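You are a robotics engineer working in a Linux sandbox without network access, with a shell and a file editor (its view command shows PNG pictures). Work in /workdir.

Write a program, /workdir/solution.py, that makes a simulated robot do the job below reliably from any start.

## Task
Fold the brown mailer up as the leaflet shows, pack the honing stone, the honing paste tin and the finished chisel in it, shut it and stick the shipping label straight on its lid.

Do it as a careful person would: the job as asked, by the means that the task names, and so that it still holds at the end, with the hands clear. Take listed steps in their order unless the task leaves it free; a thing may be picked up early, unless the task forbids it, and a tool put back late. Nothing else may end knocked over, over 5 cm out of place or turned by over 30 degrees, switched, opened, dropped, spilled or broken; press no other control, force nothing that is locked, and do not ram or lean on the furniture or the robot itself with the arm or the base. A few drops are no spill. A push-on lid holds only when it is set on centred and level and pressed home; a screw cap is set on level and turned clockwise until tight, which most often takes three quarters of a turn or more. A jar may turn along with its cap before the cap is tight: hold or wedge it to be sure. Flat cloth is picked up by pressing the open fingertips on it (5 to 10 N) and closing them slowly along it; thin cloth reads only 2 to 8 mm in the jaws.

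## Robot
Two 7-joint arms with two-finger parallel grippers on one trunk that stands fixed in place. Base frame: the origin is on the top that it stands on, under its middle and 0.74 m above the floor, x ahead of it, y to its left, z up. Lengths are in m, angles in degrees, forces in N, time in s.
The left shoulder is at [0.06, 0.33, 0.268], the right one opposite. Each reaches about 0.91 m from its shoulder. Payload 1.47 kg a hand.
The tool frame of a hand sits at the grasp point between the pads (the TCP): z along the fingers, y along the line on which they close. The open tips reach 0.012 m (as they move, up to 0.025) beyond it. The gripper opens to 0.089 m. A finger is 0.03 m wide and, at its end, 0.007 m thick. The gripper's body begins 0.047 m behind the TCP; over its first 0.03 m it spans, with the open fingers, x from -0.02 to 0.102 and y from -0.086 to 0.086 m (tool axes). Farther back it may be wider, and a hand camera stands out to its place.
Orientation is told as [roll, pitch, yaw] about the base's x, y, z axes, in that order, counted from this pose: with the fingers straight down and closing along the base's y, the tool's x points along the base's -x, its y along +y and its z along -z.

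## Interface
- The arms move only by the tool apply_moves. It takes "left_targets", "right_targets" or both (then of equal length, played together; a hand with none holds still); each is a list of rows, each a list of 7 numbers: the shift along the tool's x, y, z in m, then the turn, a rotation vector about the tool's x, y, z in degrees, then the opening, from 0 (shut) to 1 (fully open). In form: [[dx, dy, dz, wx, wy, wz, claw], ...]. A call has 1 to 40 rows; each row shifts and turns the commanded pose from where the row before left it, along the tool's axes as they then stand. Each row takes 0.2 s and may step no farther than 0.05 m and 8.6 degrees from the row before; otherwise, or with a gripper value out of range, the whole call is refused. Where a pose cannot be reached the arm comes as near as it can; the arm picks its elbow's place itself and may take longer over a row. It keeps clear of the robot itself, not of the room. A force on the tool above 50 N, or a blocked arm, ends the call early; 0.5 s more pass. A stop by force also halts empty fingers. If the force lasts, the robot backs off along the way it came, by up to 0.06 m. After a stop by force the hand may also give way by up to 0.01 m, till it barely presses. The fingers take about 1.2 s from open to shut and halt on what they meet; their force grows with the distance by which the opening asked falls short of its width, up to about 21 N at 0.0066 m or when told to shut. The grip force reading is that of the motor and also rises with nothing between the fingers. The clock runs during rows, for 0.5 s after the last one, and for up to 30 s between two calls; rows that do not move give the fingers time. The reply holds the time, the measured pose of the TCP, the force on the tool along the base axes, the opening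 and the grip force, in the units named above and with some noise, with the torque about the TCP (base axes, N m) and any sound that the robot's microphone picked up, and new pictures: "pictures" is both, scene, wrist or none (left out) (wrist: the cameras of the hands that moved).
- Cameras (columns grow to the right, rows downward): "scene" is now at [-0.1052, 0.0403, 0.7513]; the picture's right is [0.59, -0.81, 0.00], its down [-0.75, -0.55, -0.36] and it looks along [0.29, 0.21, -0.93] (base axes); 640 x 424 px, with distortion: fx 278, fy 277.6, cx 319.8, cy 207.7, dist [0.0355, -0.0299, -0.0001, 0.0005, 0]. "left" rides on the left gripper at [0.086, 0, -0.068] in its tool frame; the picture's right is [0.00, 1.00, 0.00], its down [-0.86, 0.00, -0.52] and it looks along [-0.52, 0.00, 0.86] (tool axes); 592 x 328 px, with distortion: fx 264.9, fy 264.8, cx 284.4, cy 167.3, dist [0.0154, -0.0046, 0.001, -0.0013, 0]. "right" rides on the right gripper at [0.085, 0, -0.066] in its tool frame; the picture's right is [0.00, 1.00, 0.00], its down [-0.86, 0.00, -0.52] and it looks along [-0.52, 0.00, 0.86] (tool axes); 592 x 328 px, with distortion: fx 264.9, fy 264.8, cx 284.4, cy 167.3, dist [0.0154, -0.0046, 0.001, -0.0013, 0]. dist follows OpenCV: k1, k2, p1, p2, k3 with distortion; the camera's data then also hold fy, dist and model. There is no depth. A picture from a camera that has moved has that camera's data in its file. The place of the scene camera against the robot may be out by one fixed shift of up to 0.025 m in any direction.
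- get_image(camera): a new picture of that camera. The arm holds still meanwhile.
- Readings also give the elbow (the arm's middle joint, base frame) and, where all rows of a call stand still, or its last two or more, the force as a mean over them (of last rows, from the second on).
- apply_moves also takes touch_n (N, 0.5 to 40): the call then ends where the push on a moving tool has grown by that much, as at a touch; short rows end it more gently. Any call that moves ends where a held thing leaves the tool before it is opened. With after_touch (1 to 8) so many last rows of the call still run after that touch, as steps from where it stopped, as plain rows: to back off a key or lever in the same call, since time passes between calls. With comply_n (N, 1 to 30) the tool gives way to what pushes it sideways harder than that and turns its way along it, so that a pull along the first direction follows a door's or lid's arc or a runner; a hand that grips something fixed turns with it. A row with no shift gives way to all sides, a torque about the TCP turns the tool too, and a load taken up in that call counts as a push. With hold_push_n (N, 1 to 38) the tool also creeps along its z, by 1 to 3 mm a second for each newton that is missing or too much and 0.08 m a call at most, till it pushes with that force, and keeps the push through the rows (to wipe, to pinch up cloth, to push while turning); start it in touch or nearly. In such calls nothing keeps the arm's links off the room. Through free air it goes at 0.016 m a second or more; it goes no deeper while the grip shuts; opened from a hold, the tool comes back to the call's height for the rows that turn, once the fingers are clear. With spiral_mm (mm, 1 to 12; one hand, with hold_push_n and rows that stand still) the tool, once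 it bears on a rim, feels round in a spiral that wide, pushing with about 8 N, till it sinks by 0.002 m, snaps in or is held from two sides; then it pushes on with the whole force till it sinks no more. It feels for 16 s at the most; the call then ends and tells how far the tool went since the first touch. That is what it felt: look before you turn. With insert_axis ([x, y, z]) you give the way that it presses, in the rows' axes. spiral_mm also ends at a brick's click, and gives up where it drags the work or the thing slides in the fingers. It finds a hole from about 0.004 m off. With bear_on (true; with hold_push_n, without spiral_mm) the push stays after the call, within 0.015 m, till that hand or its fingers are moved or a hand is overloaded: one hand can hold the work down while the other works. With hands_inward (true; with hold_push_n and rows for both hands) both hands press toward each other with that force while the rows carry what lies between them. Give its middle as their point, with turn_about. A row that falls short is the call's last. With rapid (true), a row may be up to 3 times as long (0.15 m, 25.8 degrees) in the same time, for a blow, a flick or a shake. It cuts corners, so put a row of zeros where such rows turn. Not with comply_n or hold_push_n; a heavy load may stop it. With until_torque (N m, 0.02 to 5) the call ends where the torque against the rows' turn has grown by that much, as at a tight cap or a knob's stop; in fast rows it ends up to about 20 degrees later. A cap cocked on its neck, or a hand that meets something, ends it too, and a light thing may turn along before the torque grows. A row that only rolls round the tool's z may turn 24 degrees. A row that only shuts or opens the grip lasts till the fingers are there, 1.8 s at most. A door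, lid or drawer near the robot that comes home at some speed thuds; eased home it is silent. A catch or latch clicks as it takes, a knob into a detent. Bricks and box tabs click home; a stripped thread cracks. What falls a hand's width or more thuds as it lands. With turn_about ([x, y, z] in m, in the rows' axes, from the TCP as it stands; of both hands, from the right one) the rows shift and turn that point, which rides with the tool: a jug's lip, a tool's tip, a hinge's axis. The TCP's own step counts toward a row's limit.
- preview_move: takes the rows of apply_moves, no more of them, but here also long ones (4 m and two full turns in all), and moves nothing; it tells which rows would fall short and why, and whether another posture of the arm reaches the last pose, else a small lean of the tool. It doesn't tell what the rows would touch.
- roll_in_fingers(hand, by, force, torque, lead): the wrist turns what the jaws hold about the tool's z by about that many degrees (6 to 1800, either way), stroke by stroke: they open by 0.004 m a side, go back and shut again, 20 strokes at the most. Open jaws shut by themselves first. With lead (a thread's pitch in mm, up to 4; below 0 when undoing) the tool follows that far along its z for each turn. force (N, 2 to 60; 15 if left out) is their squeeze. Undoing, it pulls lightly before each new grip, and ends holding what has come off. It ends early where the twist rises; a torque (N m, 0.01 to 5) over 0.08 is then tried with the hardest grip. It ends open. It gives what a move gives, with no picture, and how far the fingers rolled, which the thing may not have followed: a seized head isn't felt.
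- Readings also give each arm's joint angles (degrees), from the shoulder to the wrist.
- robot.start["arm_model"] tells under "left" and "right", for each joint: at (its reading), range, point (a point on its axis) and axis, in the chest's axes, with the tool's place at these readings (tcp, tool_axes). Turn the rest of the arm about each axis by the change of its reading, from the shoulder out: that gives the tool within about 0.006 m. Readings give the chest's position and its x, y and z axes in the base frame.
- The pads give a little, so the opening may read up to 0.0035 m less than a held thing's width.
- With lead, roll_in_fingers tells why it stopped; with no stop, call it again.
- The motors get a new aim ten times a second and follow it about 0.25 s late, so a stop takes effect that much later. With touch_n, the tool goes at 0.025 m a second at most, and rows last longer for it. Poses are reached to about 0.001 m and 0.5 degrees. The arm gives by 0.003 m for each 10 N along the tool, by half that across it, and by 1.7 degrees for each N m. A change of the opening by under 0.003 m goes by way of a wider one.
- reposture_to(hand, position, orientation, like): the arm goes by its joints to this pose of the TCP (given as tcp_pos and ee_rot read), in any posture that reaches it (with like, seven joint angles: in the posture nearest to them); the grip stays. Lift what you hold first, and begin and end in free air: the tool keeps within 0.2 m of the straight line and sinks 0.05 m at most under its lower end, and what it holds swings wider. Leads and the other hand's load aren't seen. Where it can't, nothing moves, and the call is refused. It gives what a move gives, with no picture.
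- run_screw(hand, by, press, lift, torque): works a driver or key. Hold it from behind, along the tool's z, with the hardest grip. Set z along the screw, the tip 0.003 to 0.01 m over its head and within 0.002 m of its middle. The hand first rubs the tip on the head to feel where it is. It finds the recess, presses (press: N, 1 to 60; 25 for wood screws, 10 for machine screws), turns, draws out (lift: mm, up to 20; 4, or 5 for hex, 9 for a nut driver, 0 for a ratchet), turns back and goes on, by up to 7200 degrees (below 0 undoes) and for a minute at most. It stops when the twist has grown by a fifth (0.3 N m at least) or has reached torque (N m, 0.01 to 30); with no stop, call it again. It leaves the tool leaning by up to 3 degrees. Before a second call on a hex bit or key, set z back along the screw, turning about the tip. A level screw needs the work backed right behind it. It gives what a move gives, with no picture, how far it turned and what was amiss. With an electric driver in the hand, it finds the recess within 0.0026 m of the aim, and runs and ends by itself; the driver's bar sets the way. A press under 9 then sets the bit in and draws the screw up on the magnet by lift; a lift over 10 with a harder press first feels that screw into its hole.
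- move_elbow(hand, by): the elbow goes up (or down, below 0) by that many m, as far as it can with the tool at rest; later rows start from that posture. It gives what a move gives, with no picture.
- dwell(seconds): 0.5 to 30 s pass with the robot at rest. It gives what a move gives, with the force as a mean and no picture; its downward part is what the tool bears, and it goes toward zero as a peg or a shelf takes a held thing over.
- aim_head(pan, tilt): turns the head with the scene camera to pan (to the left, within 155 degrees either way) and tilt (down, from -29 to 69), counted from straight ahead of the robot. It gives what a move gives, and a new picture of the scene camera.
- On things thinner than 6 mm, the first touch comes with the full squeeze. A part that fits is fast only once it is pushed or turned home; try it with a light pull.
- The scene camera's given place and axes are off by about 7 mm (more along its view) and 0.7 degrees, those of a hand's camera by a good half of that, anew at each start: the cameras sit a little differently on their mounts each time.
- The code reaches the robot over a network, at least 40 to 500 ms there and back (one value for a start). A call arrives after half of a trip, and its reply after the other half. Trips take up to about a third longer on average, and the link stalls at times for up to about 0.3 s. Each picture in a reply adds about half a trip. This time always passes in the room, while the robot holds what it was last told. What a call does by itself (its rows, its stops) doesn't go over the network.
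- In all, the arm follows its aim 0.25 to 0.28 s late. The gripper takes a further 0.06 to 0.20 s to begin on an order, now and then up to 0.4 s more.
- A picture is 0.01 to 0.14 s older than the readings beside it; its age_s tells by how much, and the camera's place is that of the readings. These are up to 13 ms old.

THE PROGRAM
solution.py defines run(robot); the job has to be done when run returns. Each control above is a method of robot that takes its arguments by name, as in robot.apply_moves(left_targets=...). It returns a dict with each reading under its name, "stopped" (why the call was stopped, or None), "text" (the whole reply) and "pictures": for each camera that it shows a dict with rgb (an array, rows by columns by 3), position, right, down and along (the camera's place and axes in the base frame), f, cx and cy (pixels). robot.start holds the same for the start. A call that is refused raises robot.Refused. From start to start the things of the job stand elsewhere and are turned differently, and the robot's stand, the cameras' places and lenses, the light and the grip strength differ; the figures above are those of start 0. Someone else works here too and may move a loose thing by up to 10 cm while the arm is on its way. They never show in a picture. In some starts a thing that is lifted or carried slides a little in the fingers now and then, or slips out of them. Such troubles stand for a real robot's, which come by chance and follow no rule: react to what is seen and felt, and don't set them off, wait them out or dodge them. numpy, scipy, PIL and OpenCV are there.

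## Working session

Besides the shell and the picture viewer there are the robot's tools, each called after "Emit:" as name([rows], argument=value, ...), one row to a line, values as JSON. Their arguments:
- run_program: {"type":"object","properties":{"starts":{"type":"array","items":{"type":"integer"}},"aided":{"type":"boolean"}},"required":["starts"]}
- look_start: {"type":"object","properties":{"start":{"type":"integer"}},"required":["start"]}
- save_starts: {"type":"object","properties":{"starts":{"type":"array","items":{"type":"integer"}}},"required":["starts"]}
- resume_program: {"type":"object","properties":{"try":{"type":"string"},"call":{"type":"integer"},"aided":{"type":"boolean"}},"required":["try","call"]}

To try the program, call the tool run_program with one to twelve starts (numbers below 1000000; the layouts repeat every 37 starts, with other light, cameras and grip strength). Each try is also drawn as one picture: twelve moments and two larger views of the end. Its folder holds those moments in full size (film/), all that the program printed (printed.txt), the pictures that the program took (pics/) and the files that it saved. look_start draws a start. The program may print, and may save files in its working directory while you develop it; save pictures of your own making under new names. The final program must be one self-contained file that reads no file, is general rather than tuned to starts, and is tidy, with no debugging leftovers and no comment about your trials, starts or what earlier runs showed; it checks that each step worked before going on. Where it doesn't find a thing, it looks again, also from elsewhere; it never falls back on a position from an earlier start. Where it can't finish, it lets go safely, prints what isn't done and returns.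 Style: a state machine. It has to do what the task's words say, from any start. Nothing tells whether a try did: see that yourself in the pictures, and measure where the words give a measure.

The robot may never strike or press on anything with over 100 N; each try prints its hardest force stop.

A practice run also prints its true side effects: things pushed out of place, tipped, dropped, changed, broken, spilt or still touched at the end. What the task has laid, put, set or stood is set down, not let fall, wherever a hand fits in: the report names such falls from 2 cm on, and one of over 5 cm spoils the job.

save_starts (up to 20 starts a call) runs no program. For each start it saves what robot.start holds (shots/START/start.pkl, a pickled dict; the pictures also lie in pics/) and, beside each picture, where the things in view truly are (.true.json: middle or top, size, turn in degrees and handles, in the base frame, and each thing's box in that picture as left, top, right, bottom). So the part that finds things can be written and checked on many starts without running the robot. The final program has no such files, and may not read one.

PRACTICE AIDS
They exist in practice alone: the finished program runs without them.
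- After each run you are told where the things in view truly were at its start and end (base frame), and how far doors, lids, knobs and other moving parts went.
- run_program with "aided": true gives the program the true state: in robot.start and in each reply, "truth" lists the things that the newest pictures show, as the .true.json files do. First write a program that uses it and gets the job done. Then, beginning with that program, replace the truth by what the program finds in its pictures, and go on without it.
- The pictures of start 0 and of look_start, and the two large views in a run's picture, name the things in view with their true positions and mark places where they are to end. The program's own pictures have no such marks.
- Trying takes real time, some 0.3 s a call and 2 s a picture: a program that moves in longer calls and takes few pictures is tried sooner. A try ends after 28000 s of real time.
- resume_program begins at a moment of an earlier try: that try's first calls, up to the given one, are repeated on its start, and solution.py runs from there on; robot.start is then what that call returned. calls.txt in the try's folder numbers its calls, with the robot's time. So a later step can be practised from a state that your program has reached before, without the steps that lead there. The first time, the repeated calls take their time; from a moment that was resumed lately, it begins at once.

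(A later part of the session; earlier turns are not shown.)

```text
truly, at the end (base frame, m): shipping label middle [0.36, 0.191, 0.064], turned 92.0 degrees; brown mailer left wall top middle [0.364, 0.059, 0.065], turned to 80.2 degrees (shut 90.0, open 0.0); brown mailer right wall top middle [0.359, 0.269, 0.065], turned to 87.9 degrees (shut 90.0, open 0.0); brown mailer left lid wing middle [0.359, 0.066, 0.039], turned to 89.1 degrees (shut 90.0, open 0.0); brown mailer right lid wing middle [0.354, 0.261, 0.039], turned to 89.1 degrees (shut 90.0, open 0.0); brown mailer left outer wall middle [0.364, 0.055, 0.033], turned to 89.6 degrees (shut 90.0, open 0.0); brown mailer left inner wall middle [0.363, 0.062, 0.035], turned to 99.0 degrees (shut 90.0, open 0.0); brown mailer right outer wall middle [0.359, 0.272, 0.033], turned to 89.5 degrees (shut 90.0, open 0.0); brown mailer right inner wall middle [0.359, 0.265, 0.034], turned to 91.5 degrees (shut 90.0, open 0.0); brown mailer lid middle [0.356, 0.164, 0.062], turned to 95.2 degrees (shut 90.0, open 0.0); brown mailer front wall middle [0.424, 0.165, 0.033], turned to 88.6 degrees (shut 90.0, open 0.0); brown mailer tuck flap middle [0.418, 0.165, 0.032], turned to 83.9 degrees (shut 90.0, open 0.0); brown mailer back wall middle [0.298, 0.163, 0.033], turned to 86.9 degrees (shut 90.0, open 0.0)
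truly, parts that move: brown mailer right front ear turns from 90 (shut) to 0 (open) degrees: 0 at the start, -66.9 to 164.7 on the way, 89.5 at the end; brown mailer left inner wall turns from 90 (shut) to 0 (open) degrees: -0 at the start, -0 to 108.7 on the way, 99 at the end; brown mailer front wall turns from 90 (shut) to 0 (open) degrees: 0 at the start, 0 to 161.5 on the way, 88.6 at the end; brown mailer left wall top turns from 90 (shut) to 0 (open) degrees: -0 at the start, -0.9 to 91.4 on the way, 80.2 at the end; brown mailer left outer wall turns from 90 (shut) to 0 (open) degrees: 0 at the start, -7.3 to 90.4 on the way, 89.6 at the end; brown mailer left front ear turns from 90 (shut) to 0 (open) degrees: 0 at the start, -66.9 to 163.8 on the way, 89.5 at the end; brown mailer left back ear turns from 90 (shut) to 0 (open) degrees: 0 at the start, -2.6 to 170 on the way, 89.5 at the end; brown mailer right outer wall turns from 90 (shut) to 0 (open) degrees: 0 at the start, -0.2 to 90.4 on the way, 89.5 at the end
calls 656 cpu 220 trouble: the front wall did not come up | trouble: the mailer has moved under the holding hand

start 48: the program ran to its end; ended at 702 s after 421 calls; force stops 0; side effects: none; picture: runs/071_start48/film.png
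truly, at the start (base frame, m): brown mailer middle [0.216, 0.133, 0.002], turned 91.0 degrees; honing stone middle [0.268, -0.192, 0.009], turned 72.0 degrees; brown mailer inside top [0.212, 0.133, 0.003], turned 91.0 degrees; honing paste tin middle [0.23, -0.328, 0.009], turned -178.0 degrees; finished chisel middle [0.059, -0.226, 0.01], turned 180.0 degrees; shipping label middle [0.014, 0.495, 0.075], turned 119.0 degrees; brown mailer left front ear middle [0.31, 0.002, 0.002], turned to -0.0 degrees (shut 90.0, open 0.0); brown mailer left inner wall middle [0.22, -0.076, 0.002], turned to 0.0 degrees (shut 90.0, open 0.0); brown mailer left wall top middle [0.219, -0.042, 0.002], turned to 0.0 degrees (shut 90.0, open 0.0); brown mailer left outer wall middle [0.219, -0.007, 0.002], turned to 0.0 degrees (shut 90.0, open 0.0); brown mailer right front ear middle [0.304, 0.267, 0.002], turned to -0.0 degrees (shut 90.0, open 0.0); brown mailer front wall middle [0.308, 0.135, 0.002], turned to 0.0 degrees (shut 90.0, open 0.0); brown mailer left back ear middle [0.127, -0.002, 0.002], turned to 0.0 degrees (shut 90.0, open 0.0); brown mailer right inner wall middle [0.211, 0.342, 0.002], turned to 0.0 degrees (shut 90.0, open 0.0); brown mailer right wall top middle [0.212, 0.307, 0.002], turned to 0.0 degrees (shut 90.0, open 0.0); brown mailer right outer wall middle [0.212, 0.273, 0.002], turned to 0.0 degrees (shut 90.0, open 0.0)
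truly, at the end (base frame, m): brown mailer middle [0.308, 0.121, 0.002], turned 91.0 degrees; honing stone middle [0.268, -0.192, 0.009], turned 72.0 degrees; brown mailer inside top [0.304, 0.121, 0.003], turned 91.0 degrees; honing paste tin middle [0.23, -0.328, 0.009], turned -178.0 degrees; finished chisel middle [0.059, -0.226, 0.01], turned 180.0 degrees; shipping label middle [0.014, 0.495, 0.075], turned 119.0 degrees; brown mailer left lid wing middle [0.254, 0.012, 0.127], turned to 61.1 degrees (shut 90.0, open 0.0); brown mailer right lid wing middle [0.252, 0.219, 0.128], turned to 84.1 degrees (shut 90.0, open 0.0); brown mailer tuck flap middle [0.219, 0.119, 0.21], turned to -1.2 degrees (shut 90.0, open 0.0); brown mailer left wall top middle [0.31, 0.016, 0.065], turned to 81.1 degrees (shut 90.0, open 0.0); brown mailer right wall top middle [0.306, 0.226, 0.065], turned to 82.0 degrees (shut 90.0, open 0.0); brown mailer left outer wall middle [0.31, 0.013, 0.033], turned to 89.6 degrees (shut 90.0, open 0.0); brown mailer left inner wall middle [0.31, 0.02, 0.035], turned to 98.1 degrees (shut 90.0, open 0.0); brown mailer right outer wall middle [0.305, 0.23, 0.033], turned to 89.6 degrees (shut 90.0, open 0.0); brown mailer right inner wall middle [0.306, 0.222, 0.034], turned to 97.3 degrees (shut 90.0, open 0.0); brown mailer lid middle [0.231, 0.12, 0.124], turned to -1.8 degrees (shut 90.0, open 0.0)
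truly, parts that move: brown mailer left front ear turns from 90 (shut) to 0 (open) degrees: -0 at the start, -68.3 to 165.4 on the way, 89.5 at the end; brown mailer left inner wall turns from 90 (shut) to 0 (open) degrees: 0 at the start, 0 to 109.1 on the way, 98.1 at the end; brown mailer left wall top turns from 90 (shut) to 0 (open) degrees: 0 at the start, -0.6 to 91.7 on the way, 81.1 at the end; brown mailer left outer wall turns from 90 (shut) to 0 (open) degrees: 0 at the start, -0.1 to 90.4 on the way, 89.6 at the end; brown mailer right front ear turns from 90 (shut) to 0 (open) degrees: -0 at the start, -68.3 to 165 on the way, 89.5 at the end; brown mailer front wall turns from 90 (shut) to 0 (open) degrees: 0 at the start, 0 to 161.9 on the way, 89.8 at the end; brown mailer left back ear turns from 90 (shut) to 0 (open) degrees: 0 at the start, -3.8 to 170.8 on the way, 89.5 at the end; brown mailer right inner wall turns from 90 (shut) to 0 (open) degrees: 0 at the start, 0 to 108.7 on the way, 97.3 at the end
calls 421 cpu 189 trouble: a move ended early: out of reach | trouble: a move ended early: out of reach | trouble: a move ended early: out of reach | trouble: a move ended early: out of reach | gave up at the step: fold_wing -1 | not done: folding the mailer up | not done: packing the honing stone | not done: packing the honing paste tin | not done: packing the finished chisel | not done: shutting the lid | not don

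start 50: the program ran to its end; ended at 942 s after 601 calls; force stops 1, the hardest at 50 N; side effects: none; picture: runs/071_start50/film.png
truly, at the start (base frame, m): brown mailer middle [0.254, -0.261, 0.002], turned 53.0 degrees; honing stone middle [0.215, -0.671, 0.009], turned -165.0 degrees; brown mailer inside top [0.251, -0.258, 0.003], turned 53.0 degrees; honing paste tin middle [0.344, -0.461, 0.009], turned -6.0 degrees; finished chisel middle [0.208, -0.536, 0.01], turned 102.0 degrees; shipping label middle [0.182, 0.086, 0.075], turned 77.0 degrees; brown mailer right inner wall middle [0.379, -0.093, 0.002], turned to 0.0 degrees (shut 90.0, open 0.0); brown mailer right wall top middle [0.359, -0.121, 0.002], turned to 0.0 degrees (shut 90.0, open 0.0); brown mailer right outer wall middle [0.338, -0.148, 0.002], turned to 0.0 degrees (shut 90.0, open 0.0); brown mailer right front ear middle [0.407, -0.209, 0.002], turned to -0.0 degrees (shut 90.0, open 0.0); brown mailer right back ear middle [0.26, -0.1, 0.002], turned to 0.0 degrees (shut 90.0, open 0.0); brown mailer right lid wing middle [0.178, -0.053, 0.002], turned to 0.0 degrees (shut 90.0, open 0.0); label feeder middle [0.15, 0.093, 0.038], turned 77.0 degrees; brown mailer front wall middle [0.328, -0.316, 0.002], turned to 0.0 degrees (shut 90.0, open 0.0); brown mailer back wall middle [0.179, -0.205, 0.002], turned to -0.0 degrees (shut 90.0, open 0.0); maple dowel middle [0.237, -1.022, 0.033], turned 90.0 degrees
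truly, at the end (base frame, m): shipping label middle [0.368, -0.09, 0.064], turned 100.0 degrees; brown mailer left wall top middle [0.39, -0.22, 0.065], turned to 81.8 degrees (shut 90.0, open 0.0); brown mailer right wall top middle [0.354, -0.012, 0.065], turned to 81.3 degrees (shut 90.0, open 0.0); brown mailer left lid wing middle [0.387, -0.212, 0.039], turned to 89.1 degrees (shut 90.0, open 0.0); brown mailer left outer wall middle [0.39, -0.223, 0.033], turned to 89.6 degrees (shut 90.0, open 0.0); brown mailer left inner wall middle [0.389, -0.216, 0.034], turned to 97.4 degrees (shut 90.0, open 0.0); brown mailer right lid wing middle [0.354, -0.02, 0.039], turned to 89.2 degrees (shut 90.0, open 0.0); brown mailer right inner wall middle [0.355, -0.016, 0.035], turned to 98.0 degrees (shut 90.0, open 0.0); brown mailer right outer wall middle [0.354, -0.009, 0.033], turned to 89.6 degrees (shut 90.0, open 0.0); brown mailer lid middle [0.371, -0.116, 0.062], turned to 91.9 degrees (shut 90.0, open 0.0); brown mailer front wall middle [0.432, -0.106, 0.033], turned to 90.1 degrees (shut 90.0, open 0.0); brown mailer tuck flap middle [0.429, -0.106, 0.032], turned to 87.6 degrees (shut 90.0, open 0.0); brown mailer back wall middle [0.311, -0.127, 0.033], turned to 90.3 degrees (shut 90.0, open 0.0); label feeder middle [0.15, 0.093, 0.038], turned 77.0 degrees
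truly, parts that move: brown mailer right inner wall turns from 90 (shut) to 0 (open) degrees: 0 at the start, 0 to 109.2 on the way, 98 at the end; brown mailer right wall top turns from 90 (shut) to 0 (open) degrees: 0 at the start, -0.6 to 91.5 on the way, 81.3 at the end; brown mailer right outer wall turns from 90 (shut) to 0 (open) degrees: 0 at the start, -0.1 to 90.4 on the way, 89.6 at the end; brown mailer right front ear turns from 90 (shut) to 0 (open) degrees: -0 at the start, -77.4 to 161.5 on the way, 89.5 at the end; brown mailer right back ear turns from 90 (shut) to 0 (open) degrees: 0 at the start, -3.1 to 166.7 on the way, 89.5 at the end; brown mailer right lid wing turns from 90 (shut) to 0 (open) degrees: 0 at the start, 0 to 158.7 on the way, 89.2 at the end; brown mailer front wall turns from 90 (shut) to 0 (open) degrees: 0 at the start, 0 to 161.5 on the way, 90.1 at the end; brown mailer back wall turns from 90 (shut) to 0 (open) degrees: -0 at the start, -0 to 137.8 on the way, 90.3 at the end
calls 601 cpu 186 trouble: a move ended early: stopped in row 4 (right hand): the force

start 65: the program ran to its end; ended at 392 s after 208 calls; force stops 0; side effects: none; picture: runs/071_start65/film.png
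truly, at the start (base frame, m): brown mailer middle [0.231, 0.133, 0.002], turned 77.0 degrees; honing stone middle [0.227, -0.298, 0.009], turned 166.0 degrees; brown mailer inside top [0.227, 0.134, 0.003], turned 77.0 degrees; honing paste tin middle [0.231, -0.175, 0.009], turned 32.0 degrees; finished chisel middle [0.117, -0.179, 0.01], turned -128.0 degrees; shipping label middle [0.285, 0.556, 0.075], turned 102.0 degrees; brown mailer right front ear middle [0.35, 0.241, 0.002], turned to -0.0 degrees (shut 90.0, open 0.0); brown mailer right wall top middle [0.27, 0.303, 0.002], turned to 0.0 degrees (shut 90.0, open 0.0); brown mailer right inner wall middle [0.278, 0.337, 0.002], turned to 0.0 degrees (shut 90.0, open 0.0); brown mailer right outer wall middle [0.262, 0.269, 0.002], turned to 0.0 degrees (shut 90.0, open 0.0); brown mailer front wall middle [0.321, 0.112, 0.002], turned to 0.0 degrees (shut 90.0, open 0.0); brown mailer right back ear middle [0.171, 0.283, 0.002], turned to 0.0 degrees (shut 90.0, open 0.0); brown mailer left front ear middle [0.29, -0.017, 0.002], turned to -0.0 degrees (shut 90.0, open 0.0); label feeder middle [0.253, 0.55, 0.038], turned 102.0 degrees; brown mailer back wall middle [0.14, 0.154, 0.002], turned to -0.0 degrees (shut 90.0, open 0.0); brown mailer left wall top middle [0.191, -0.038, 0.002], turned to 0.0 degrees (shut 90.0, open 0.0)
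truly, at the end (base frame, m): brown mailer middle [0.355, 0.12, 0.027], turned 79.0 degrees; honing stone middle [0.227, -0.298, 0.009], turned 166.0 degrees; brown mailer inside top [0.351, 0.121, 0.027], turned 79.0 degrees; honing paste tin middle [0.231, -0.175, 0.009], turned 32.0 degrees; finished chisel middle [0.109, 0.596, 0.01], turned -90.0 degrees; shipping label middle [0.285, 0.556, 0.075], turned 102.0 degrees; brown mailer right front ear middle [0.451, 0.236, 0.078], turned to -0.0 degrees (shut 90.0, open 0.0); brown mailer left front ear middle [0.401, -0.024, 0.078], turned to -0.0 degrees (shut 90.0, open 0.0); brown mailer front wall middle [0.427, 0.106, 0.079], turned to 33.9 degrees (shut 90.0, open 0.0); brown mailer right wall top middle [0.388, 0.292, 0.027], turned to -0.0 degrees (shut 90.0, open 0.0); brown mailer right inner wall middle [0.395, 0.325, 0.027], turned to -0.0 degrees (shut 90.0, open 0.0); brown mailer right outer wall middle [0.382, 0.257, 0.027], turned to 0.1 degrees (shut 90.0, open 0.0); brown mailer left outer wall middle [0.328, -0.018, 0.027], turned to 0.2 degrees (shut 90.0, open 0.0); brown mailer left wall top middle [0.322, -0.052, 0.027], turned to -0.0 degrees (shut 90.0, open 0.0); brown mailer left inner wall middle [0.315, -0.085, 0.027], turned to -0.0 degrees (shut 90.0, open 0.0); brown mailer right back ear middle [0.296, 0.266, 0.002], turned to 0.0 degrees (shut 90.0, open 0.0)
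truly, parts that move: brown mailer right front ear turns from 90 (shut) to 0 (open) degrees: -0 at the start, -0 to -0 on the way, -0 at the end; brown mailer right wall top turns from 90 (shut) to 0 (open) degrees: 0 at the start, 0 to 0 on the way, -0 at the end; brown mailer right inner wall turns from 90 (shut) to 0 (open) degrees: 0 at the start, 0 to 0 on the way, -0 at the end; brown mailer right outer wall turns from 90 (shut) to 0 (open) degrees: 0 at the start, 0 to 0.2 on the way, 0.1 at the end; brown mailer front wall turns from 90 (shut) to 0 (open) degrees: 0 at the start, 0 to 66.1 on the way, 33.9 at the end; brown mailer right back ear turns from 90 (shut) to 0 (open) degrees: 0 at the start, 0 to 0.1 on the way, 0 at the end; brown mailer left front ear turns from 90 (shut) to 0 (open) degrees: -0 at the start, -0 to -0 on the way, -0 at the end; brown mailer back wall turns from 90 (shut) to 0 (open) degrees: -0 at the start, -1.7 to 34.3 on the way, 23.7 at the end
calls 208 cpu 122 gave up at the step: start_back_wall | not done: folding the mailer up | not done: packing the honing stone | not done: packing the honing paste tin | not done: packing the finished chisel | not done: shutting the lid | not done: sticking the label on

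start 69: the program ran to its end; ended at 965 s after 527 calls; force stops 0; side effects: none; picture: runs/071_start69/film.png
truly, at the start (base frame, m): brown mailer middle [0.201, -0.188, 0.002], turned 80.0 degrees; honing stone middle [0.267, -0.618, 0.009], turned -14.0 degrees; brown mailer inside top [0.197, -0.188, 0.003], turned 80.0 degrees; honing paste tin middle [0.163, -0.519, 0.009], turned 65.0 degrees; finished chisel middle [0.085, -0.628, 0.01], turned 91.0 degrees; shipping label middle [0.109, 0.138, 0.075], turned 94.0 degrees; brown mailer right front ear middle [0.315, -0.074, 0.002], turned to -0.0 degrees (shut 90.0, open 0.0); brown mailer front wall middle [0.293, -0.205, 0.002], turned to 0.0 degrees (shut 90.0, open 0.0); brown mailer right wall top middle [0.232, -0.016, 0.002], turned to 0.0 degrees (shut 90.0, open 0.0); brown mailer right inner wall middle [0.238, 0.017, 0.002], turned to 0.0 degrees (shut 90.0, open 0.0); brown mailer right outer wall middle [0.226, -0.051, 0.002], turned to 0.0 degrees (shut 90.0, open 0.0); brown mailer right back ear middle [0.134, -0.042, 0.002], turned to 0.0 degrees (shut 90.0, open 0.0); brown mailer left front ear middle [0.268, -0.335, 0.002], turned to -0.0 degrees (shut 90.0, open 0.0); maple dowel middle [0.137, -1.022, 0.033], turned 90.0 degrees; brown mailer back wall middle [0.11, -0.172, 0.002], turned to -0.0 degrees (shut 90.0, open 0.0)
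truly, at the end (base frame, m): brown mailer middle [0.285, -0.04, 0.002], turned 120.0 degrees; honing stone middle [0.27, -0.1, 0.012], turned -60.0 degrees; brown mailer inside top [0.281, -0.042, 0.003], turned 120.0 degrees; honing paste tin middle [0.242, -0.029, 0.012], turned 155.0 degrees; finished chisel middle [0.293, -0.039, 0.013], turned 120.0 degrees; shipping label middle [0.109, 0.138, 0.075], turned 94.0 degrees; brown mailer left lid wing middle [0.308, -0.141, 0.12], turned to 84.5 degrees (shut 90.0, open 0.0); brown mailer tuck flap middle [0.27, -0.049, 0.196], turned to 49.5 degrees (shut 90.0, open 0.0); brown mailer left wall top middle [0.337, -0.132, 0.065], turned to 83.2 degrees (shut 90.0, open 0.0); brown mailer lid middle [0.239, -0.066, 0.123], turned to 14.0 degrees (shut 90.0, open 0.0); brown mailer right lid wing middle [0.21, 0.03, 0.12], turned to 87.3 degrees (shut 90.0, open 0.0); brown mailer left outer wall middle [0.338, -0.135, 0.033], turned to 89.6 degrees (shut 90.0, open 0.0); brown mailer left inner wall middle [0.335, -0.128, 0.034], turned to 96.1 degrees (shut 90.0, open 0.0); brown mailer right wall top middle [0.232, 0.051, 0.065], turned to 85.2 degrees (shut 90.0, open 0.0); brown mailer front wall middle [0.338, -0.01, 0.033], turned to 90.4 degrees (shut 90.0, open 0.0); brown mailer right front ear middle [0.262, 0.068, 0.032], turned to 89.5 degrees (shut 90.0, open 0.0)
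truly, parts that move: brown mailer right front ear turns from 90 (shut) to 0 (open) degrees: -0 at the start, -68.5 to 165.5 on the way, 89.5 at the end; brown mailer front wall turns from 90 (shut) to 0 (open) degrees: 0 at the start, 0 to 161.8 on the way, 90.4 at the end; brown mailer right wall top turns from 90 (shut) to 0 (open) degrees: 0 at the start, -0.6 to 91 on the way, 85.2 at the end; brown mailer right inner wall turns from 90 (shut) to 0 (open) degrees: 0 at the start, 0 to 109.3 on the way, 94 at the end; brown mailer right outer wall turns from 90 (shut) to 0 (open) degrees: 0 at the start, -0.8 to 90.5 on the way, 89.6 at the end; brown mailer right back ear turns from 90 (shut) to 0 (open) degrees: 0 at the start, -3.7 to 165.7 on the way, 89.5 at the end; brown mailer left front ear turns from 90 (shut) to 0 (open) degrees: -0 at the start, -68.5 to 168.1 on the way, 89.5 at the end; brown mailer back wall turns from 90 (shut) to 0 (open) degrees: -0 at the start, -1.7 to 138.4 on the way, 87.3 at the end
calls 527 cpu 259 trouble: a move ended early: out of reach | trouble: a move ended early: out of reach | trouble: no free way was found for the left hand | trouble: no free way was found for the left hand | trouble: no free way was found for the left hand | trouble: no free way was found for the left hand | gave up at the step: shut | not done: shutting the lid | not done: sticking the label on

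start 43: the program ran to its end; ended at 1056 s after 511 calls; force stops 0; side effects: none; picture: runs/071_start43/film.png
truly, at the start (base frame, m): brown mailer middle [0.213, -0.167, 0.002], turned 85.0 degrees; honing stone middle [0.105, -0.613, 0.009], turned 50.0 degrees; brown mailer inside top [0.209, -0.166, 0.003], turned 85.0 degrees; honing paste tin middle [0.304, -0.721, 0.009], turned 176.0 degrees; finished chisel middle [0.177, -0.487, 0.01], turned 21.0 degrees; shipping label middle [0.213, 0.191, 0.075], turned 92.0 degrees; brown mailer right front ear middle [0.317, -0.043, 0.002], turned to -0.0 degrees (shut 90.0, open 0.0); brown mailer right outer wall middle [0.226, -0.027, 0.002], turned to 0.0 degrees (shut 90.0, open 0.0); brown mailer right wall top middle [0.229, 0.007, 0.002], turned to 0.0 degrees (shut 90.0, open 0.0); brown mailer front wall middle [0.305, -0.175, 0.002], turned to 0.0 degrees (shut 90.0, open 0.0); brown mailer right inner wall middle [0.233, 0.042, 0.002], turned to 0.0 degrees (shut 90.0, open 0.0); brown mailer right back ear middle [0.134, -0.026, 0.002], turned to 0.0 degrees (shut 90.0, open 0.0); label feeder middle [0.18, 0.19, 0.038], turned 92.0 degrees; brown mailer left front ear middle [0.292, -0.307, 0.002], turned to -0.0 degrees (shut 90.0, open 0.0); brown mailer back wall middle [0.12, -0.158, 0.002], turned to -0.0 degrees (shut 90.0, open 0.0); maple dowel middle [0.137, -1.022, 0.033], turned 90.0 degrees
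truly, at the end (base frame, m): brown mailer middle [0.282, -0.042, 0.002], turned 119.0 degrees; honing stone middle [0.266, -0.103, 0.012], turned 119.0 degrees; brown mailer inside top [0.279, -0.044, 0.003], turned 119.0 degrees; honing paste tin middle [0.24, -0.03, 0.012], turned -155.0 degrees; finished chisel middle [0.288, -0.036, 0.013], turned 119.0 degrees; shipping label middle [0.213, 0.191, 0.075], turned 92.0 degrees; brown mailer left lid wing middle [0.305, -0.143, 0.119], turned to 84.6 degrees (shut 90.0, open 0.0); brown mailer tuck flap middle [0.268, -0.05, 0.195], turned to 49.4 degrees (shut 90.0, open 0.0); brown mailer left wall top middle [0.334, -0.133, 0.065], turned to 80.4 degrees (shut 90.0, open 0.0); brown mailer lid middle [0.236, -0.068, 0.123], turned to 15.4 degrees (shut 90.0, open 0.0); brown mailer right lid wing middle [0.207, 0.029, 0.119], turned to 85.4 degrees (shut 90.0, open 0.0); brown mailer left outer wall middle [0.336, -0.136, 0.033], turned to 89.6 degrees (shut 90.0, open 0.0); brown mailer left inner wall middle [0.332, -0.13, 0.035], turned to 98.8 degrees (shut 90.0, open 0.0); brown mailer right wall top middle [0.231, 0.05, 0.065], turned to 84.0 degrees (shut 90.0, open 0.0); brown mailer front wall middle [0.335, -0.012, 0.033], turned to 90.9 degrees (shut 90.0, open 0.0); brown mailer right front ear middle [0.26, 0.066, 0.031], turned to 89.6 degrees (shut 90.0, open 0.0)
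truly, parts that move: brown mailer right front ear turns from 90 (shut) to 0 (open) degrees: -0 at the start, -74.5 to 165.6 on the way, 89.6 at the end; brown mailer right outer wall turns from 90 (shut) to 0 (open) degrees: 0 at the start, -0.5 to 90.4 on the way, 89.6 at the end; brown mailer right wall top turns from 90 (shut) to 0 (open) degrees: 0 at the start, -0.6 to 90.7 on the way, 84 at the end; brown mailer front wall turns from 90 (shut) to 0 (open) degrees: 0 at the start, 0 to 162.7 on the way, 90.9 at the end; brown mailer right inner wall turns from 90 (shut) to 0 (open) degrees: 0 at the start, 0 to 109.2 on the way, 95.3 at the end; brown mailer right back ear turns from 90 (shut) to 0 (open) degrees: 0 at the start, -3.3 to 167.4 on the way, 89.5 at the end; brown mailer left front ear turns from 90 (shut) to 0 (open) degrees: -0 at the start, -74.5 to 165.5 on the way, 89.6 at the end; brown mailer back wall turns from 90 (shut) to 0 (open) degrees: -0 at the start, -0.8 to 138 on the way, 86.4 at the end
calls 511 cpu 271 trouble: no free way was found for the left hand | trouble: no free way was found for the left hand | trouble: no free way was found for the left hand | trouble: no free way was found for the left hand | gave up at the step: shut | not done: shutting the lid | not done: sticking the label on

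start 54: the program ran to its end; ended at 745 s after 433 calls; force stops 0; side effects: none; picture: runs/071_start54/film.png
truly, at the start (base frame, m): brown mailer middle [0.175, 0.077, 0.002], turned 90.0 degrees; honing stone middle [0.254, -0.266, 0.009], turned -151.0 degrees; brown mailer inside top [0.171, 0.077, 0.003], turned 90.0 degrees; honing paste tin middle [0.24, -0.409, 0.009], turned -148.0 degrees; finished chisel middle [0.207, -0.193, 0.01], turned -176.0 degrees; shipping label middle [0.253, 0.489, 0.075], turned 66.0 degrees; brown mailer front wall middle [0.267, 0.077, 0.002], turned to 0.0 degrees (shut 90.0, open 0.0); brown mailer right front ear middle [0.266, 0.209, 0.002], turned to -0.0 degrees (shut 90.0, open 0.0); brown mailer left front ear middle [0.266, -0.056, 0.002], turned to -0.0 degrees (shut 90.0, open 0.0); brown mailer right outer wall middle [0.175, 0.217, 0.002], turned to 0.0 degrees (shut 90.0, open 0.0); brown mailer right wall top middle [0.175, 0.251, 0.002], turned to 0.0 degrees (shut 90.0, open 0.0); brown mailer right inner wall middle [0.175, 0.286, 0.002], turned to 0.0 degrees (shut 90.0, open 0.0); brown mailer left outer wall middle [0.175, -0.063, 0.002], turned to 0.0 degrees (shut 90.0, open 0.0); brown mailer left inner wall middle [0.175, -0.133, 0.002], turned to 0.0 degrees (shut 90.0, open 0.0); brown mailer left wall top middle [0.175, -0.098, 0.002], turned to 0.0 degrees (shut 90.0, open 0.0); brown mailer back wall middle [0.081, 0.077, 0.002], turned to -0.0 degrees (shut 90.0, open 0.0)
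truly, at the end (base frame, m): brown mailer middle [0.312, 0.122, 0.002], turned 90.0 degrees; honing stone middle [0.254, -0.266, 0.009], turned -151.0 degrees; brown mailer inside top [0.308, 0.122, 0.003], turned 90.0 degrees; honing paste tin middle [0.24, -0.409, 0.009], turned -148.0 degrees; finished chisel middle [0.335, -0.382, 0.01], turned 90.0 degrees; shipping label middle [0.253, 0.489, 0.075], turned 66.0 degrees; brown mailer left lid wing middle [0.256, 0.013, 0.127], turned to 60.9 degrees (shut 90.0, open 0.0); brown mailer right lid wing middle [0.257, 0.22, 0.128], turned to 84.6 degrees (shut 90.0, open 0.0); brown mailer left wall top middle [0.312, 0.016, 0.065], turned to 81.3 degrees (shut 90.0, open 0.0); brown mailer tuck flap middle [0.222, 0.121, 0.21], turned to -1.2 degrees (shut 90.0, open 0.0); brown mailer right wall top middle [0.311, 0.227, 0.065], turned to 82.5 degrees (shut 90.0, open 0.0); brown mailer left outer wall middle [0.312, 0.013, 0.033], turned to 89.6 degrees (shut 90.0, open 0.0); brown mailer left inner wall middle [0.312, 0.02, 0.035], turned to 98.0 degrees (shut 90.0, open 0.0); brown mailer right outer wall middle [0.311, 0.23, 0.033], turned to 89.6 degrees (shut 90.0, open 0.0); brown mailer right inner wall middle [0.311, 0.223, 0.034], turned to 96.8 degrees (shut 90.0, open 0.0); brown mailer lid middle [0.235, 0.121, 0.124], turned to -2.2 degrees (shut 90.0, open 0.0)
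truly, parts that move: brown mailer front wall turns from 90 (shut) to 0 (open) degrees: 0 at the start, 0 to 161.7 on the way, 90.1 at the end; brown mailer right front ear turns from 90 (shut) to 0 (open) degrees: -0 at the start, -69.3 to 167.2 on the way, 89.5 at the end; brown mailer left front ear turns from 90 (shut) to 0 (open) degrees: -0 at the start, -69.3 to 166.8 on the way, 89.6 at the end; brown mailer right outer wall turns from 90 (shut) to 0 (open) degrees: 0 at the start, 0 to 90.4 on the way, 89.6 at the end; brown mailer right wall top turns from 90 (shut) to 0 (open) degrees: 0 at the start, 0 to 89.7 on the way, 82.5 at the end; brown mailer right inner wall turns from 90 (shut) to 0 (open) degrees: 0 at the start, 0 to 107.5 on the way, 96.8 at the end; brown mailer left outer wall turns from 90 (shut) to 0 (open) degrees: 0 at the start, -0.6 to 90.4 on the way, 89.6 at the end; brown mailer left inner wall turns from 90 (shut) to 0 (open) degrees: 0 at the start, 0 to 109.4 on the way, 98 at the end
calls 433 cpu 190 trouble: a move ended early: out of reach | trouble: a move ended early: out of reach | trouble: a move ended early: out of reach | trouble: a move ended early: out of reach | gave up at the step: fold_wing -1 | not done: folding the mailer up | not done: packing the honing stone | not done: packing the honing paste tin | not done: packing the finished chisel | not done: shutting the lid | not don

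start 63: the program ran to its end; ended at 788 s after 414 calls; force stops 0; side effects: pk box flap is still touched; picture: runs/071_start63/film.png
truly, at the start (base frame, m): brown mailer middle [0.213, 0.115, 0.002], turned 98.0 degrees; honing stone middle [0.261, -0.186, 0.009], turned 57.0 degrees; brown mailer inside top [0.209, 0.114, 0.003], turned 98.0 degrees; honing paste tin middle [0.274, -0.064, 0.012], turned 22.0 degrees; finished chisel middle [0.03, -0.206, 0.01], turned -34.0 degrees; brown mailer left front ear middle [0.321, -0.004, 0.002], turned to 0.0 degrees (shut 90.0, open 0.0); brown mailer right front ear middle [0.286, 0.258, 0.002], turned to -0.0 degrees (shut 90.0, open 0.0); brown mailer front wall middle [0.305, 0.127, 0.002], turned to 0.0 degrees (shut 90.0, open 0.0); brown mailer left outer wall middle [0.231, -0.024, 0.002], turned to -0.0 degrees (shut 90.0, open 0.0); brown mailer left wall top middle [0.236, -0.059, 0.002], turned to 0.0 degrees (shut 90.0, open 0.0); brown mailer left inner wall middle [0.24, -0.093, 0.002], turned to 0.0 degrees (shut 90.0, open 0.0); brown mailer right inner wall middle [0.185, 0.322, 0.002], turned to 0.0 degrees (shut 90.0, open 0.0); brown mailer right wall top middle [0.19, 0.288, 0.002], turned to 0.0 degrees (shut 90.0, open 0.0); brown mailer right outer wall middle [0.194, 0.253, 0.002], turned to 0.0 degrees (shut 90.0, open 0.0); brown mailer left back ear middle [0.139, -0.029, 0.002], turned to 0.0 degrees (shut 90.0, open 0.0); brown mailer right back ear middle [0.105, 0.234, 0.002], turned to 0.0 degrees (shut 90.0, open 0.0)
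truly, at the end (base frame, m): brown mailer middle [0.331, 0.04, 0.011], turned 80.0 degrees; honing stone middle [0.285, 0.523, 0.009], turned 90.0 degrees; brown mailer inside top [0.327, 0.041, 0.012], turned 80.0 degrees; honing paste tin middle [0.26, 0.647, 0.009], turned 23.0 degrees; finished chisel middle [0.03, -0.206, 0.01], turned -34.0 degrees; shipping label middle [0.15, 0.555, 0.075], turned 111.0 degrees; brown mailer right front ear middle [0.429, 0.151, 0.051], turned to -36.5 degrees (shut 90.0, open 0.0); brown mailer left front ear middle [0.383, -0.099, 0.051], turned to -36.5 degrees (shut 90.0, open 0.0); brown mailer front wall middle [0.39, 0.029, 0.052], turned to 82.3 degrees (shut 90.0, open 0.0); brown mailer right wall top middle [0.363, 0.212, 0.011], turned to -0.0 degrees (shut 90.0, open 0.0); brown mailer right inner wall middle [0.369, 0.246, 0.012], turned to -0.0 degrees (shut 90.0, open 0.0); brown mailer right outer wall middle [0.356, 0.178, 0.011], turned to 0.2 degrees (shut 90.0, open 0.0); brown mailer left outer wall middle [0.306, -0.098, 0.011], turned to 0.0 degrees (shut 90.0, open 0.0); brown mailer left wall top middle [0.299, -0.132, 0.011], turned to -0.5 degrees (shut 90.0, open 0.0); brown mailer left inner wall middle [0.293, -0.166, 0.011], turned to 0.4 degrees (shut 90.0, open 0.0); brown mailer right back ear middle [0.266, 0.187, 0.006], turned to 0.0 degrees (shut 90.0, open 0.0)
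truly, parts that move: brown mailer left front ear turns from 90 (shut) to 0 (open) degrees: 0 at the start, -74.3 to 0 on the way, -36.5 at the end; brown mailer right front ear turns from 90 (shut) to 0 (open) degrees: -0 at the start, -74.3 to -0 on the way, -36.5 at the end; brown mailer front wall turns from 90 (shut) to 0 (open) degrees: 0 at the start, 0 to 162.7 on the way, 82.3 at the end; brown mailer left outer wall turns from 90 (shut) to 0 (open) degrees: -0 at the start, -10.7 to 2.7 on the way, 0 at the end; brown mailer left wall top turns from 90 (shut) to 0 (open) degrees: 0 at the start, -1.1 to 4.5 on the way, -0.5 at the end; brown mailer left inner wall turns from 90 (shut) to 0 (open) degrees: 0 at the start, 0 to 6.6 on the way, 0.4 at the end; brown mailer right inner wall turns from 90 (shut) to 0 (open) degrees: 0 at the start, -0.3 to 0 on the way, -0 at the end; brown mailer right wall top turns from 90 (shut) to 0 (open) degrees: 0 at the start, -0.5 to 0.1 on the way, -0 at the end
calls 414 cpu 216 trouble: the mailer has tipped over backward | trouble: nothing was felt under the holding hand | gave up at the step: start_back_wall | not done: folding the mailer up | not done: packing the honing stone | not done: packing the honing paste tin | not done: packing the finished chisel | not done: shutting the lid | not done: sticking the label on

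start 62: the program ran to its end; ended at 887 s after 503 calls; force stops 0; side effects: none; picture: runs/071_start62/film.png
truly, at the start (base frame, m): brown mailer middle [0.23, -0.133, 0.002], turned 100.0 degrees; honing stone middle [0.045, -0.576, 0.009], turned 164.0 degrees; brown mailer inside top [0.226, -0.134, 0.003], turned 100.0 degrees; honing paste tin middle [0.308, -0.552, 0.009], turned -30.0 degrees; finished chisel middle [0.257, -0.409, 0.01], turned -160.0 degrees; shipping label middle [0.235, 0.24, 0.075], turned 71.0 degrees; maple dowel middle [0.137, -0.922, 0.033], turned 90.0 degrees; maple dowel middle [0.137, -0.964, 0.033], turned 90.0 degrees; brown mailer front wall middle [0.322, -0.118, 0.002], turned to 0.0 degrees (shut 90.0, open 0.0); brown mailer right front ear middle [0.299, 0.013, 0.002], turned to -0.0 degrees (shut 90.0, open 0.0); maple dowel middle [0.137, -1.006, 0.033], turned 90.0 degrees; dowel rack middle [0.137, -0.985, 0.011], turned 90.0 degrees; brown mailer left front ear middle [0.342, -0.249, 0.002], turned to -0.0 degrees (shut 90.0, open 0.0); brown mailer right outer wall middle [0.207, 0.005, 0.002], turned to 0.0 degrees (shut 90.0, open 0.0); maple dowel middle [0.137, -1.048, 0.033], turned 90.0 degrees; brown mailer right wall top middle [0.201, 0.039, 0.002], turned to 0.0 degrees (shut 90.0, open 0.0)
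truly, at the end (base frame, m): brown mailer middle [0.282, -0.043, 0.002], turned 120.0 degrees; honing stone middle [0.266, -0.1, 0.012], turned 120.0 degrees; brown mailer inside top [0.279, -0.045, 0.003], turned 120.0 degrees; honing paste tin middle [0.239, -0.028, 0.012], turned 0.0 degrees; finished chisel middle [0.286, -0.034, 0.013], turned 120.0 degrees; shipping label middle [0.235, 0.24, 0.075], turned 71.0 degrees; brown mailer left lid wing middle [0.304, -0.145, 0.119], turned to 84.7 degrees (shut 90.0, open 0.0); brown mailer tuck flap middle [0.267, -0.052, 0.195], turned to 49.7 degrees (shut 90.0, open 0.0); brown mailer left wall top middle [0.334, -0.135, 0.065], turned to 80.9 degrees (shut 90.0, open 0.0); brown mailer lid middle [0.235, -0.07, 0.123], turned to 16.5 degrees (shut 90.0, open 0.0); brown mailer right lid wing middle [0.206, 0.028, 0.119], turned to 85.5 degrees (shut 90.0, open 0.0); brown mailer left outer wall middle [0.336, -0.137, 0.033], turned to 89.6 degrees (shut 90.0, open 0.0); brown mailer left inner wall middle [0.332, -0.131, 0.035], turned to 98.3 degrees (shut 90.0, open 0.0); brown mailer right wall top middle [0.231, 0.048, 0.065], turned to 80.8 degrees (shut 90.0, open 0.0); brown mailer front wall middle [0.336, -0.013, 0.033], turned to 89.2 degrees (shut 90.0, open 0.0); brown mailer right front ear middle [0.261, 0.065, 0.032], turned to 89.5 degrees (shut 90.0, open 0.0)
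truly, parts that move: brown mailer front wall turns from 90 (shut) to 0 (open) degrees: 0 at the start, 0 to 160.8 on the way, 89.2 at the end; brown mailer right front ear turns from 90 (shut) to 0 (open) degrees: -0 at the start, -64.5 to 165 on the way, 89.5 at the end; brown mailer left front ear turns from 90 (shut) to 0 (open) degrees: -0 at the start, -64.5 to 164.5 on the way, 89.5 at the end; brown mailer right outer wall turns from 90 (shut) to 0 (open) degrees: 0 at the start, -0.6 to 90.4 on the way, 89.6 at the end; brown mailer right wall top turns from 90 (shut) to 0 (open) degrees: 0 at the start, -0.6 to 90.6 on the way, 80.8 at the end; brown mailer left inner wall turns from 90 (shut) to 0 (open) degrees: 0 at the start, 0 to 109 on the way, 98.3 at the end; brown mailer left wall top turns from 90 (shut) to 0 (open) degrees: 0 at the start, 0 to 89.8 on the way, 80.9 at the end; brown mailer right inner wall turns from 90 (shut) to 0 (open) degrees: 0 at the start, 0 to 108.9 on the way, 98.5 at the end
calls 503 cpu 268 trouble: no free way was found for the left hand | trouble: no free way was found for the left hand | trouble: no free way was found for the left hand | trouble: no free way was found for the left hand | gave up at the step: shut | not done: shutting the lid | not done: sticking the label on

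start 93: the program ran to its end; ended at 912 s after 565 calls; force stops 1, the hardest at 50 N; side effects: none; picture: runs/071_start93/film.png
truly, at the start (base frame, m): brown mailer middle [0.282, -0.25, 0.002], turned 87.0 degrees; honing stone middle [0.137, -0.692, 0.009], turned 142.0 degrees; brown mailer inside top [0.278, -0.25, 0.003], turned 87.0 degrees; honing paste tin middle [0.302, -0.718, 0.009], turned -114.0 degrees; finished chisel middle [0.215, -0.505, 0.01], turned 156.0 degrees; shipping label middle [0.21, 0.183, 0.075], turned 121.0 degrees; brown mailer right front ear middle [0.38, -0.122, 0.002], turned to -0.0 degrees (shut 90.0, open 0.0); brown mailer right inner wall middle [0.292, -0.041, 0.002], turned to 0.0 degrees (shut 90.0, open 0.0); brown mailer right wall top middle [0.29, -0.075, 0.002], turned to 0.0 degrees (shut 90.0, open 0.0); brown mailer right outer wall middle [0.289, -0.11, 0.002], turned to 0.0 degrees (shut 90.0, open 0.0); brown mailer front wall middle [0.374, -0.254, 0.002], turned to 0.0 degrees (shut 90.0, open 0.0); brown mailer right back ear middle [0.197, -0.113, 0.002], turned to 0.0 degrees (shut 90.0, open 0.0); maple dowel middle [0.137, -1.022, 0.033], turned 90.0 degrees; label feeder middle [0.182, 0.166, 0.038], turned 121.0 degrees
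truly, at the end (base frame, m): brown mailer middle [0.279, -0.043, 0.002], turned 119.0 degrees; honing stone middle [0.262, -0.102, 0.012], turned -61.0 degrees; brown mailer inside top [0.276, -0.045, 0.003], turned 119.0 degrees; honing paste tin middle [0.236, -0.029, 0.012], turned -89.0 degrees; finished chisel middle [0.286, -0.04, 0.013], turned 119.0 degrees; shipping label middle [0.21, 0.183, 0.075], turned 121.0 degrees; brown mailer left lid wing middle [0.299, -0.146, 0.12], turned to 84.8 degrees (shut 90.0, open 0.0); brown mailer tuck flap middle [0.262, -0.053, 0.196], turned to 49.8 degrees (shut 90.0, open 0.0); brown mailer left wall top middle [0.33, -0.135, 0.065], turned to 85.1 degrees (shut 90.0, open 0.0); brown mailer lid middle [0.231, -0.07, 0.123], turned to 15.1 degrees (shut 90.0, open 0.0); brown mailer right lid wing middle [0.203, 0.029, 0.12], turned to 83.8 degrees (shut 90.0, open 0.0); brown mailer left outer wall middle [0.331, -0.138, 0.033], turned to 89.5 degrees (shut 90.0, open 0.0); brown mailer left inner wall middle [0.328, -0.132, 0.034], turned to 94.2 degrees (shut 90.0, open 0.0); brown mailer right wall top middle [0.229, 0.049, 0.065], turned to 80.8 degrees (shut 90.0, open 0.0); brown mailer front wall middle [0.334, -0.013, 0.033], turned to 88.0 degrees (shut 90.0, open 0.0); brown mailer right front ear middle [0.26, 0.066, 0.033], turned to 89.5 degrees (shut 90.0, open 0.0)
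truly, parts that move: brown mailer right front ear turns from 90 (shut) to 0 (open) degrees: -0 at the start, -63.7 to 164.5 on the way, 89.5 at the end; brown mailer right inner wall turns from 90 (shut) to 0 (open) degrees: 0 at the start, 0 to 108.5 on the way, 98.4 at the end; brown mailer right wall top turns from 90 (shut) to 0 (open) degrees: 0 at the start, -0.7 to 91.7 on the way, 80.8 at the end; brown mailer right outer wall turns from 90 (shut) to 0 (open) degrees: 0 at the start, -0.1 to 90.5 on the way, 89.6 at the end; brown mailer front wall turns from 90 (shut) to 0 (open) degrees: 0 at the start, 0 to 160.4 on the way, 88 at the end; brown mailer right back ear turns from 90 (shut) to 0 (open) degrees: 0 at the start, -3.3 to 165.3 on the way, 89.5 at the end; brown mailer left inner wall turns from 90 (shut) to 0 (open) degrees: 0 at the start, 0 to 107 on the way, 94.2 at the end; brown mailer left wall top turns from 90 (shut) to 0 (open) degrees: 0 at the start, 0 to 96 on the way, 85.1 at the end
calls 565 cpu 281 trouble: a move ended early: stopped in row 3 (left hand): the force o | trouble: a move ended early: stopped (right hand): the held thing left | trouble: no free way was found for the left hand | trouble: no free way was found for the left hand | trouble: no free way was found for the left hand | trouble: no free way was found for the left hand | gave up at the step: shut | not done: shutting the
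```

```bash
cd /workdir; ls runs | tail -15; wc -l src/*.py; grep -v "^ *$" /tmp/fake_all.txt | cut -c1-200 | grep -i -E "layout|trouble|fail|not done" | head -70
```

```text
070_start34
070_start6
070_start8
071_start38
071_start43
071_start45
071_start48
071_start49
071_start50
071_start54
071_start62
071_start63
071_start65
071_start69
071_start93
   144 src/a_core.py
   142 src/ab_arm.py
   286 src/ac_rig.py
   135 src/b_mailer.py
   365 src/bb_vision.py
    87 src/bc_things.py
   195 src/c_paths.py
   101 src/d_handling.py
   265 src/e_fold.py
   198 src/f_room.py
   236 src/g_pack.py
   125 src/h_label.py
   166 src/i_seeing.py
   122 src/k_job.py
  2567 total
```

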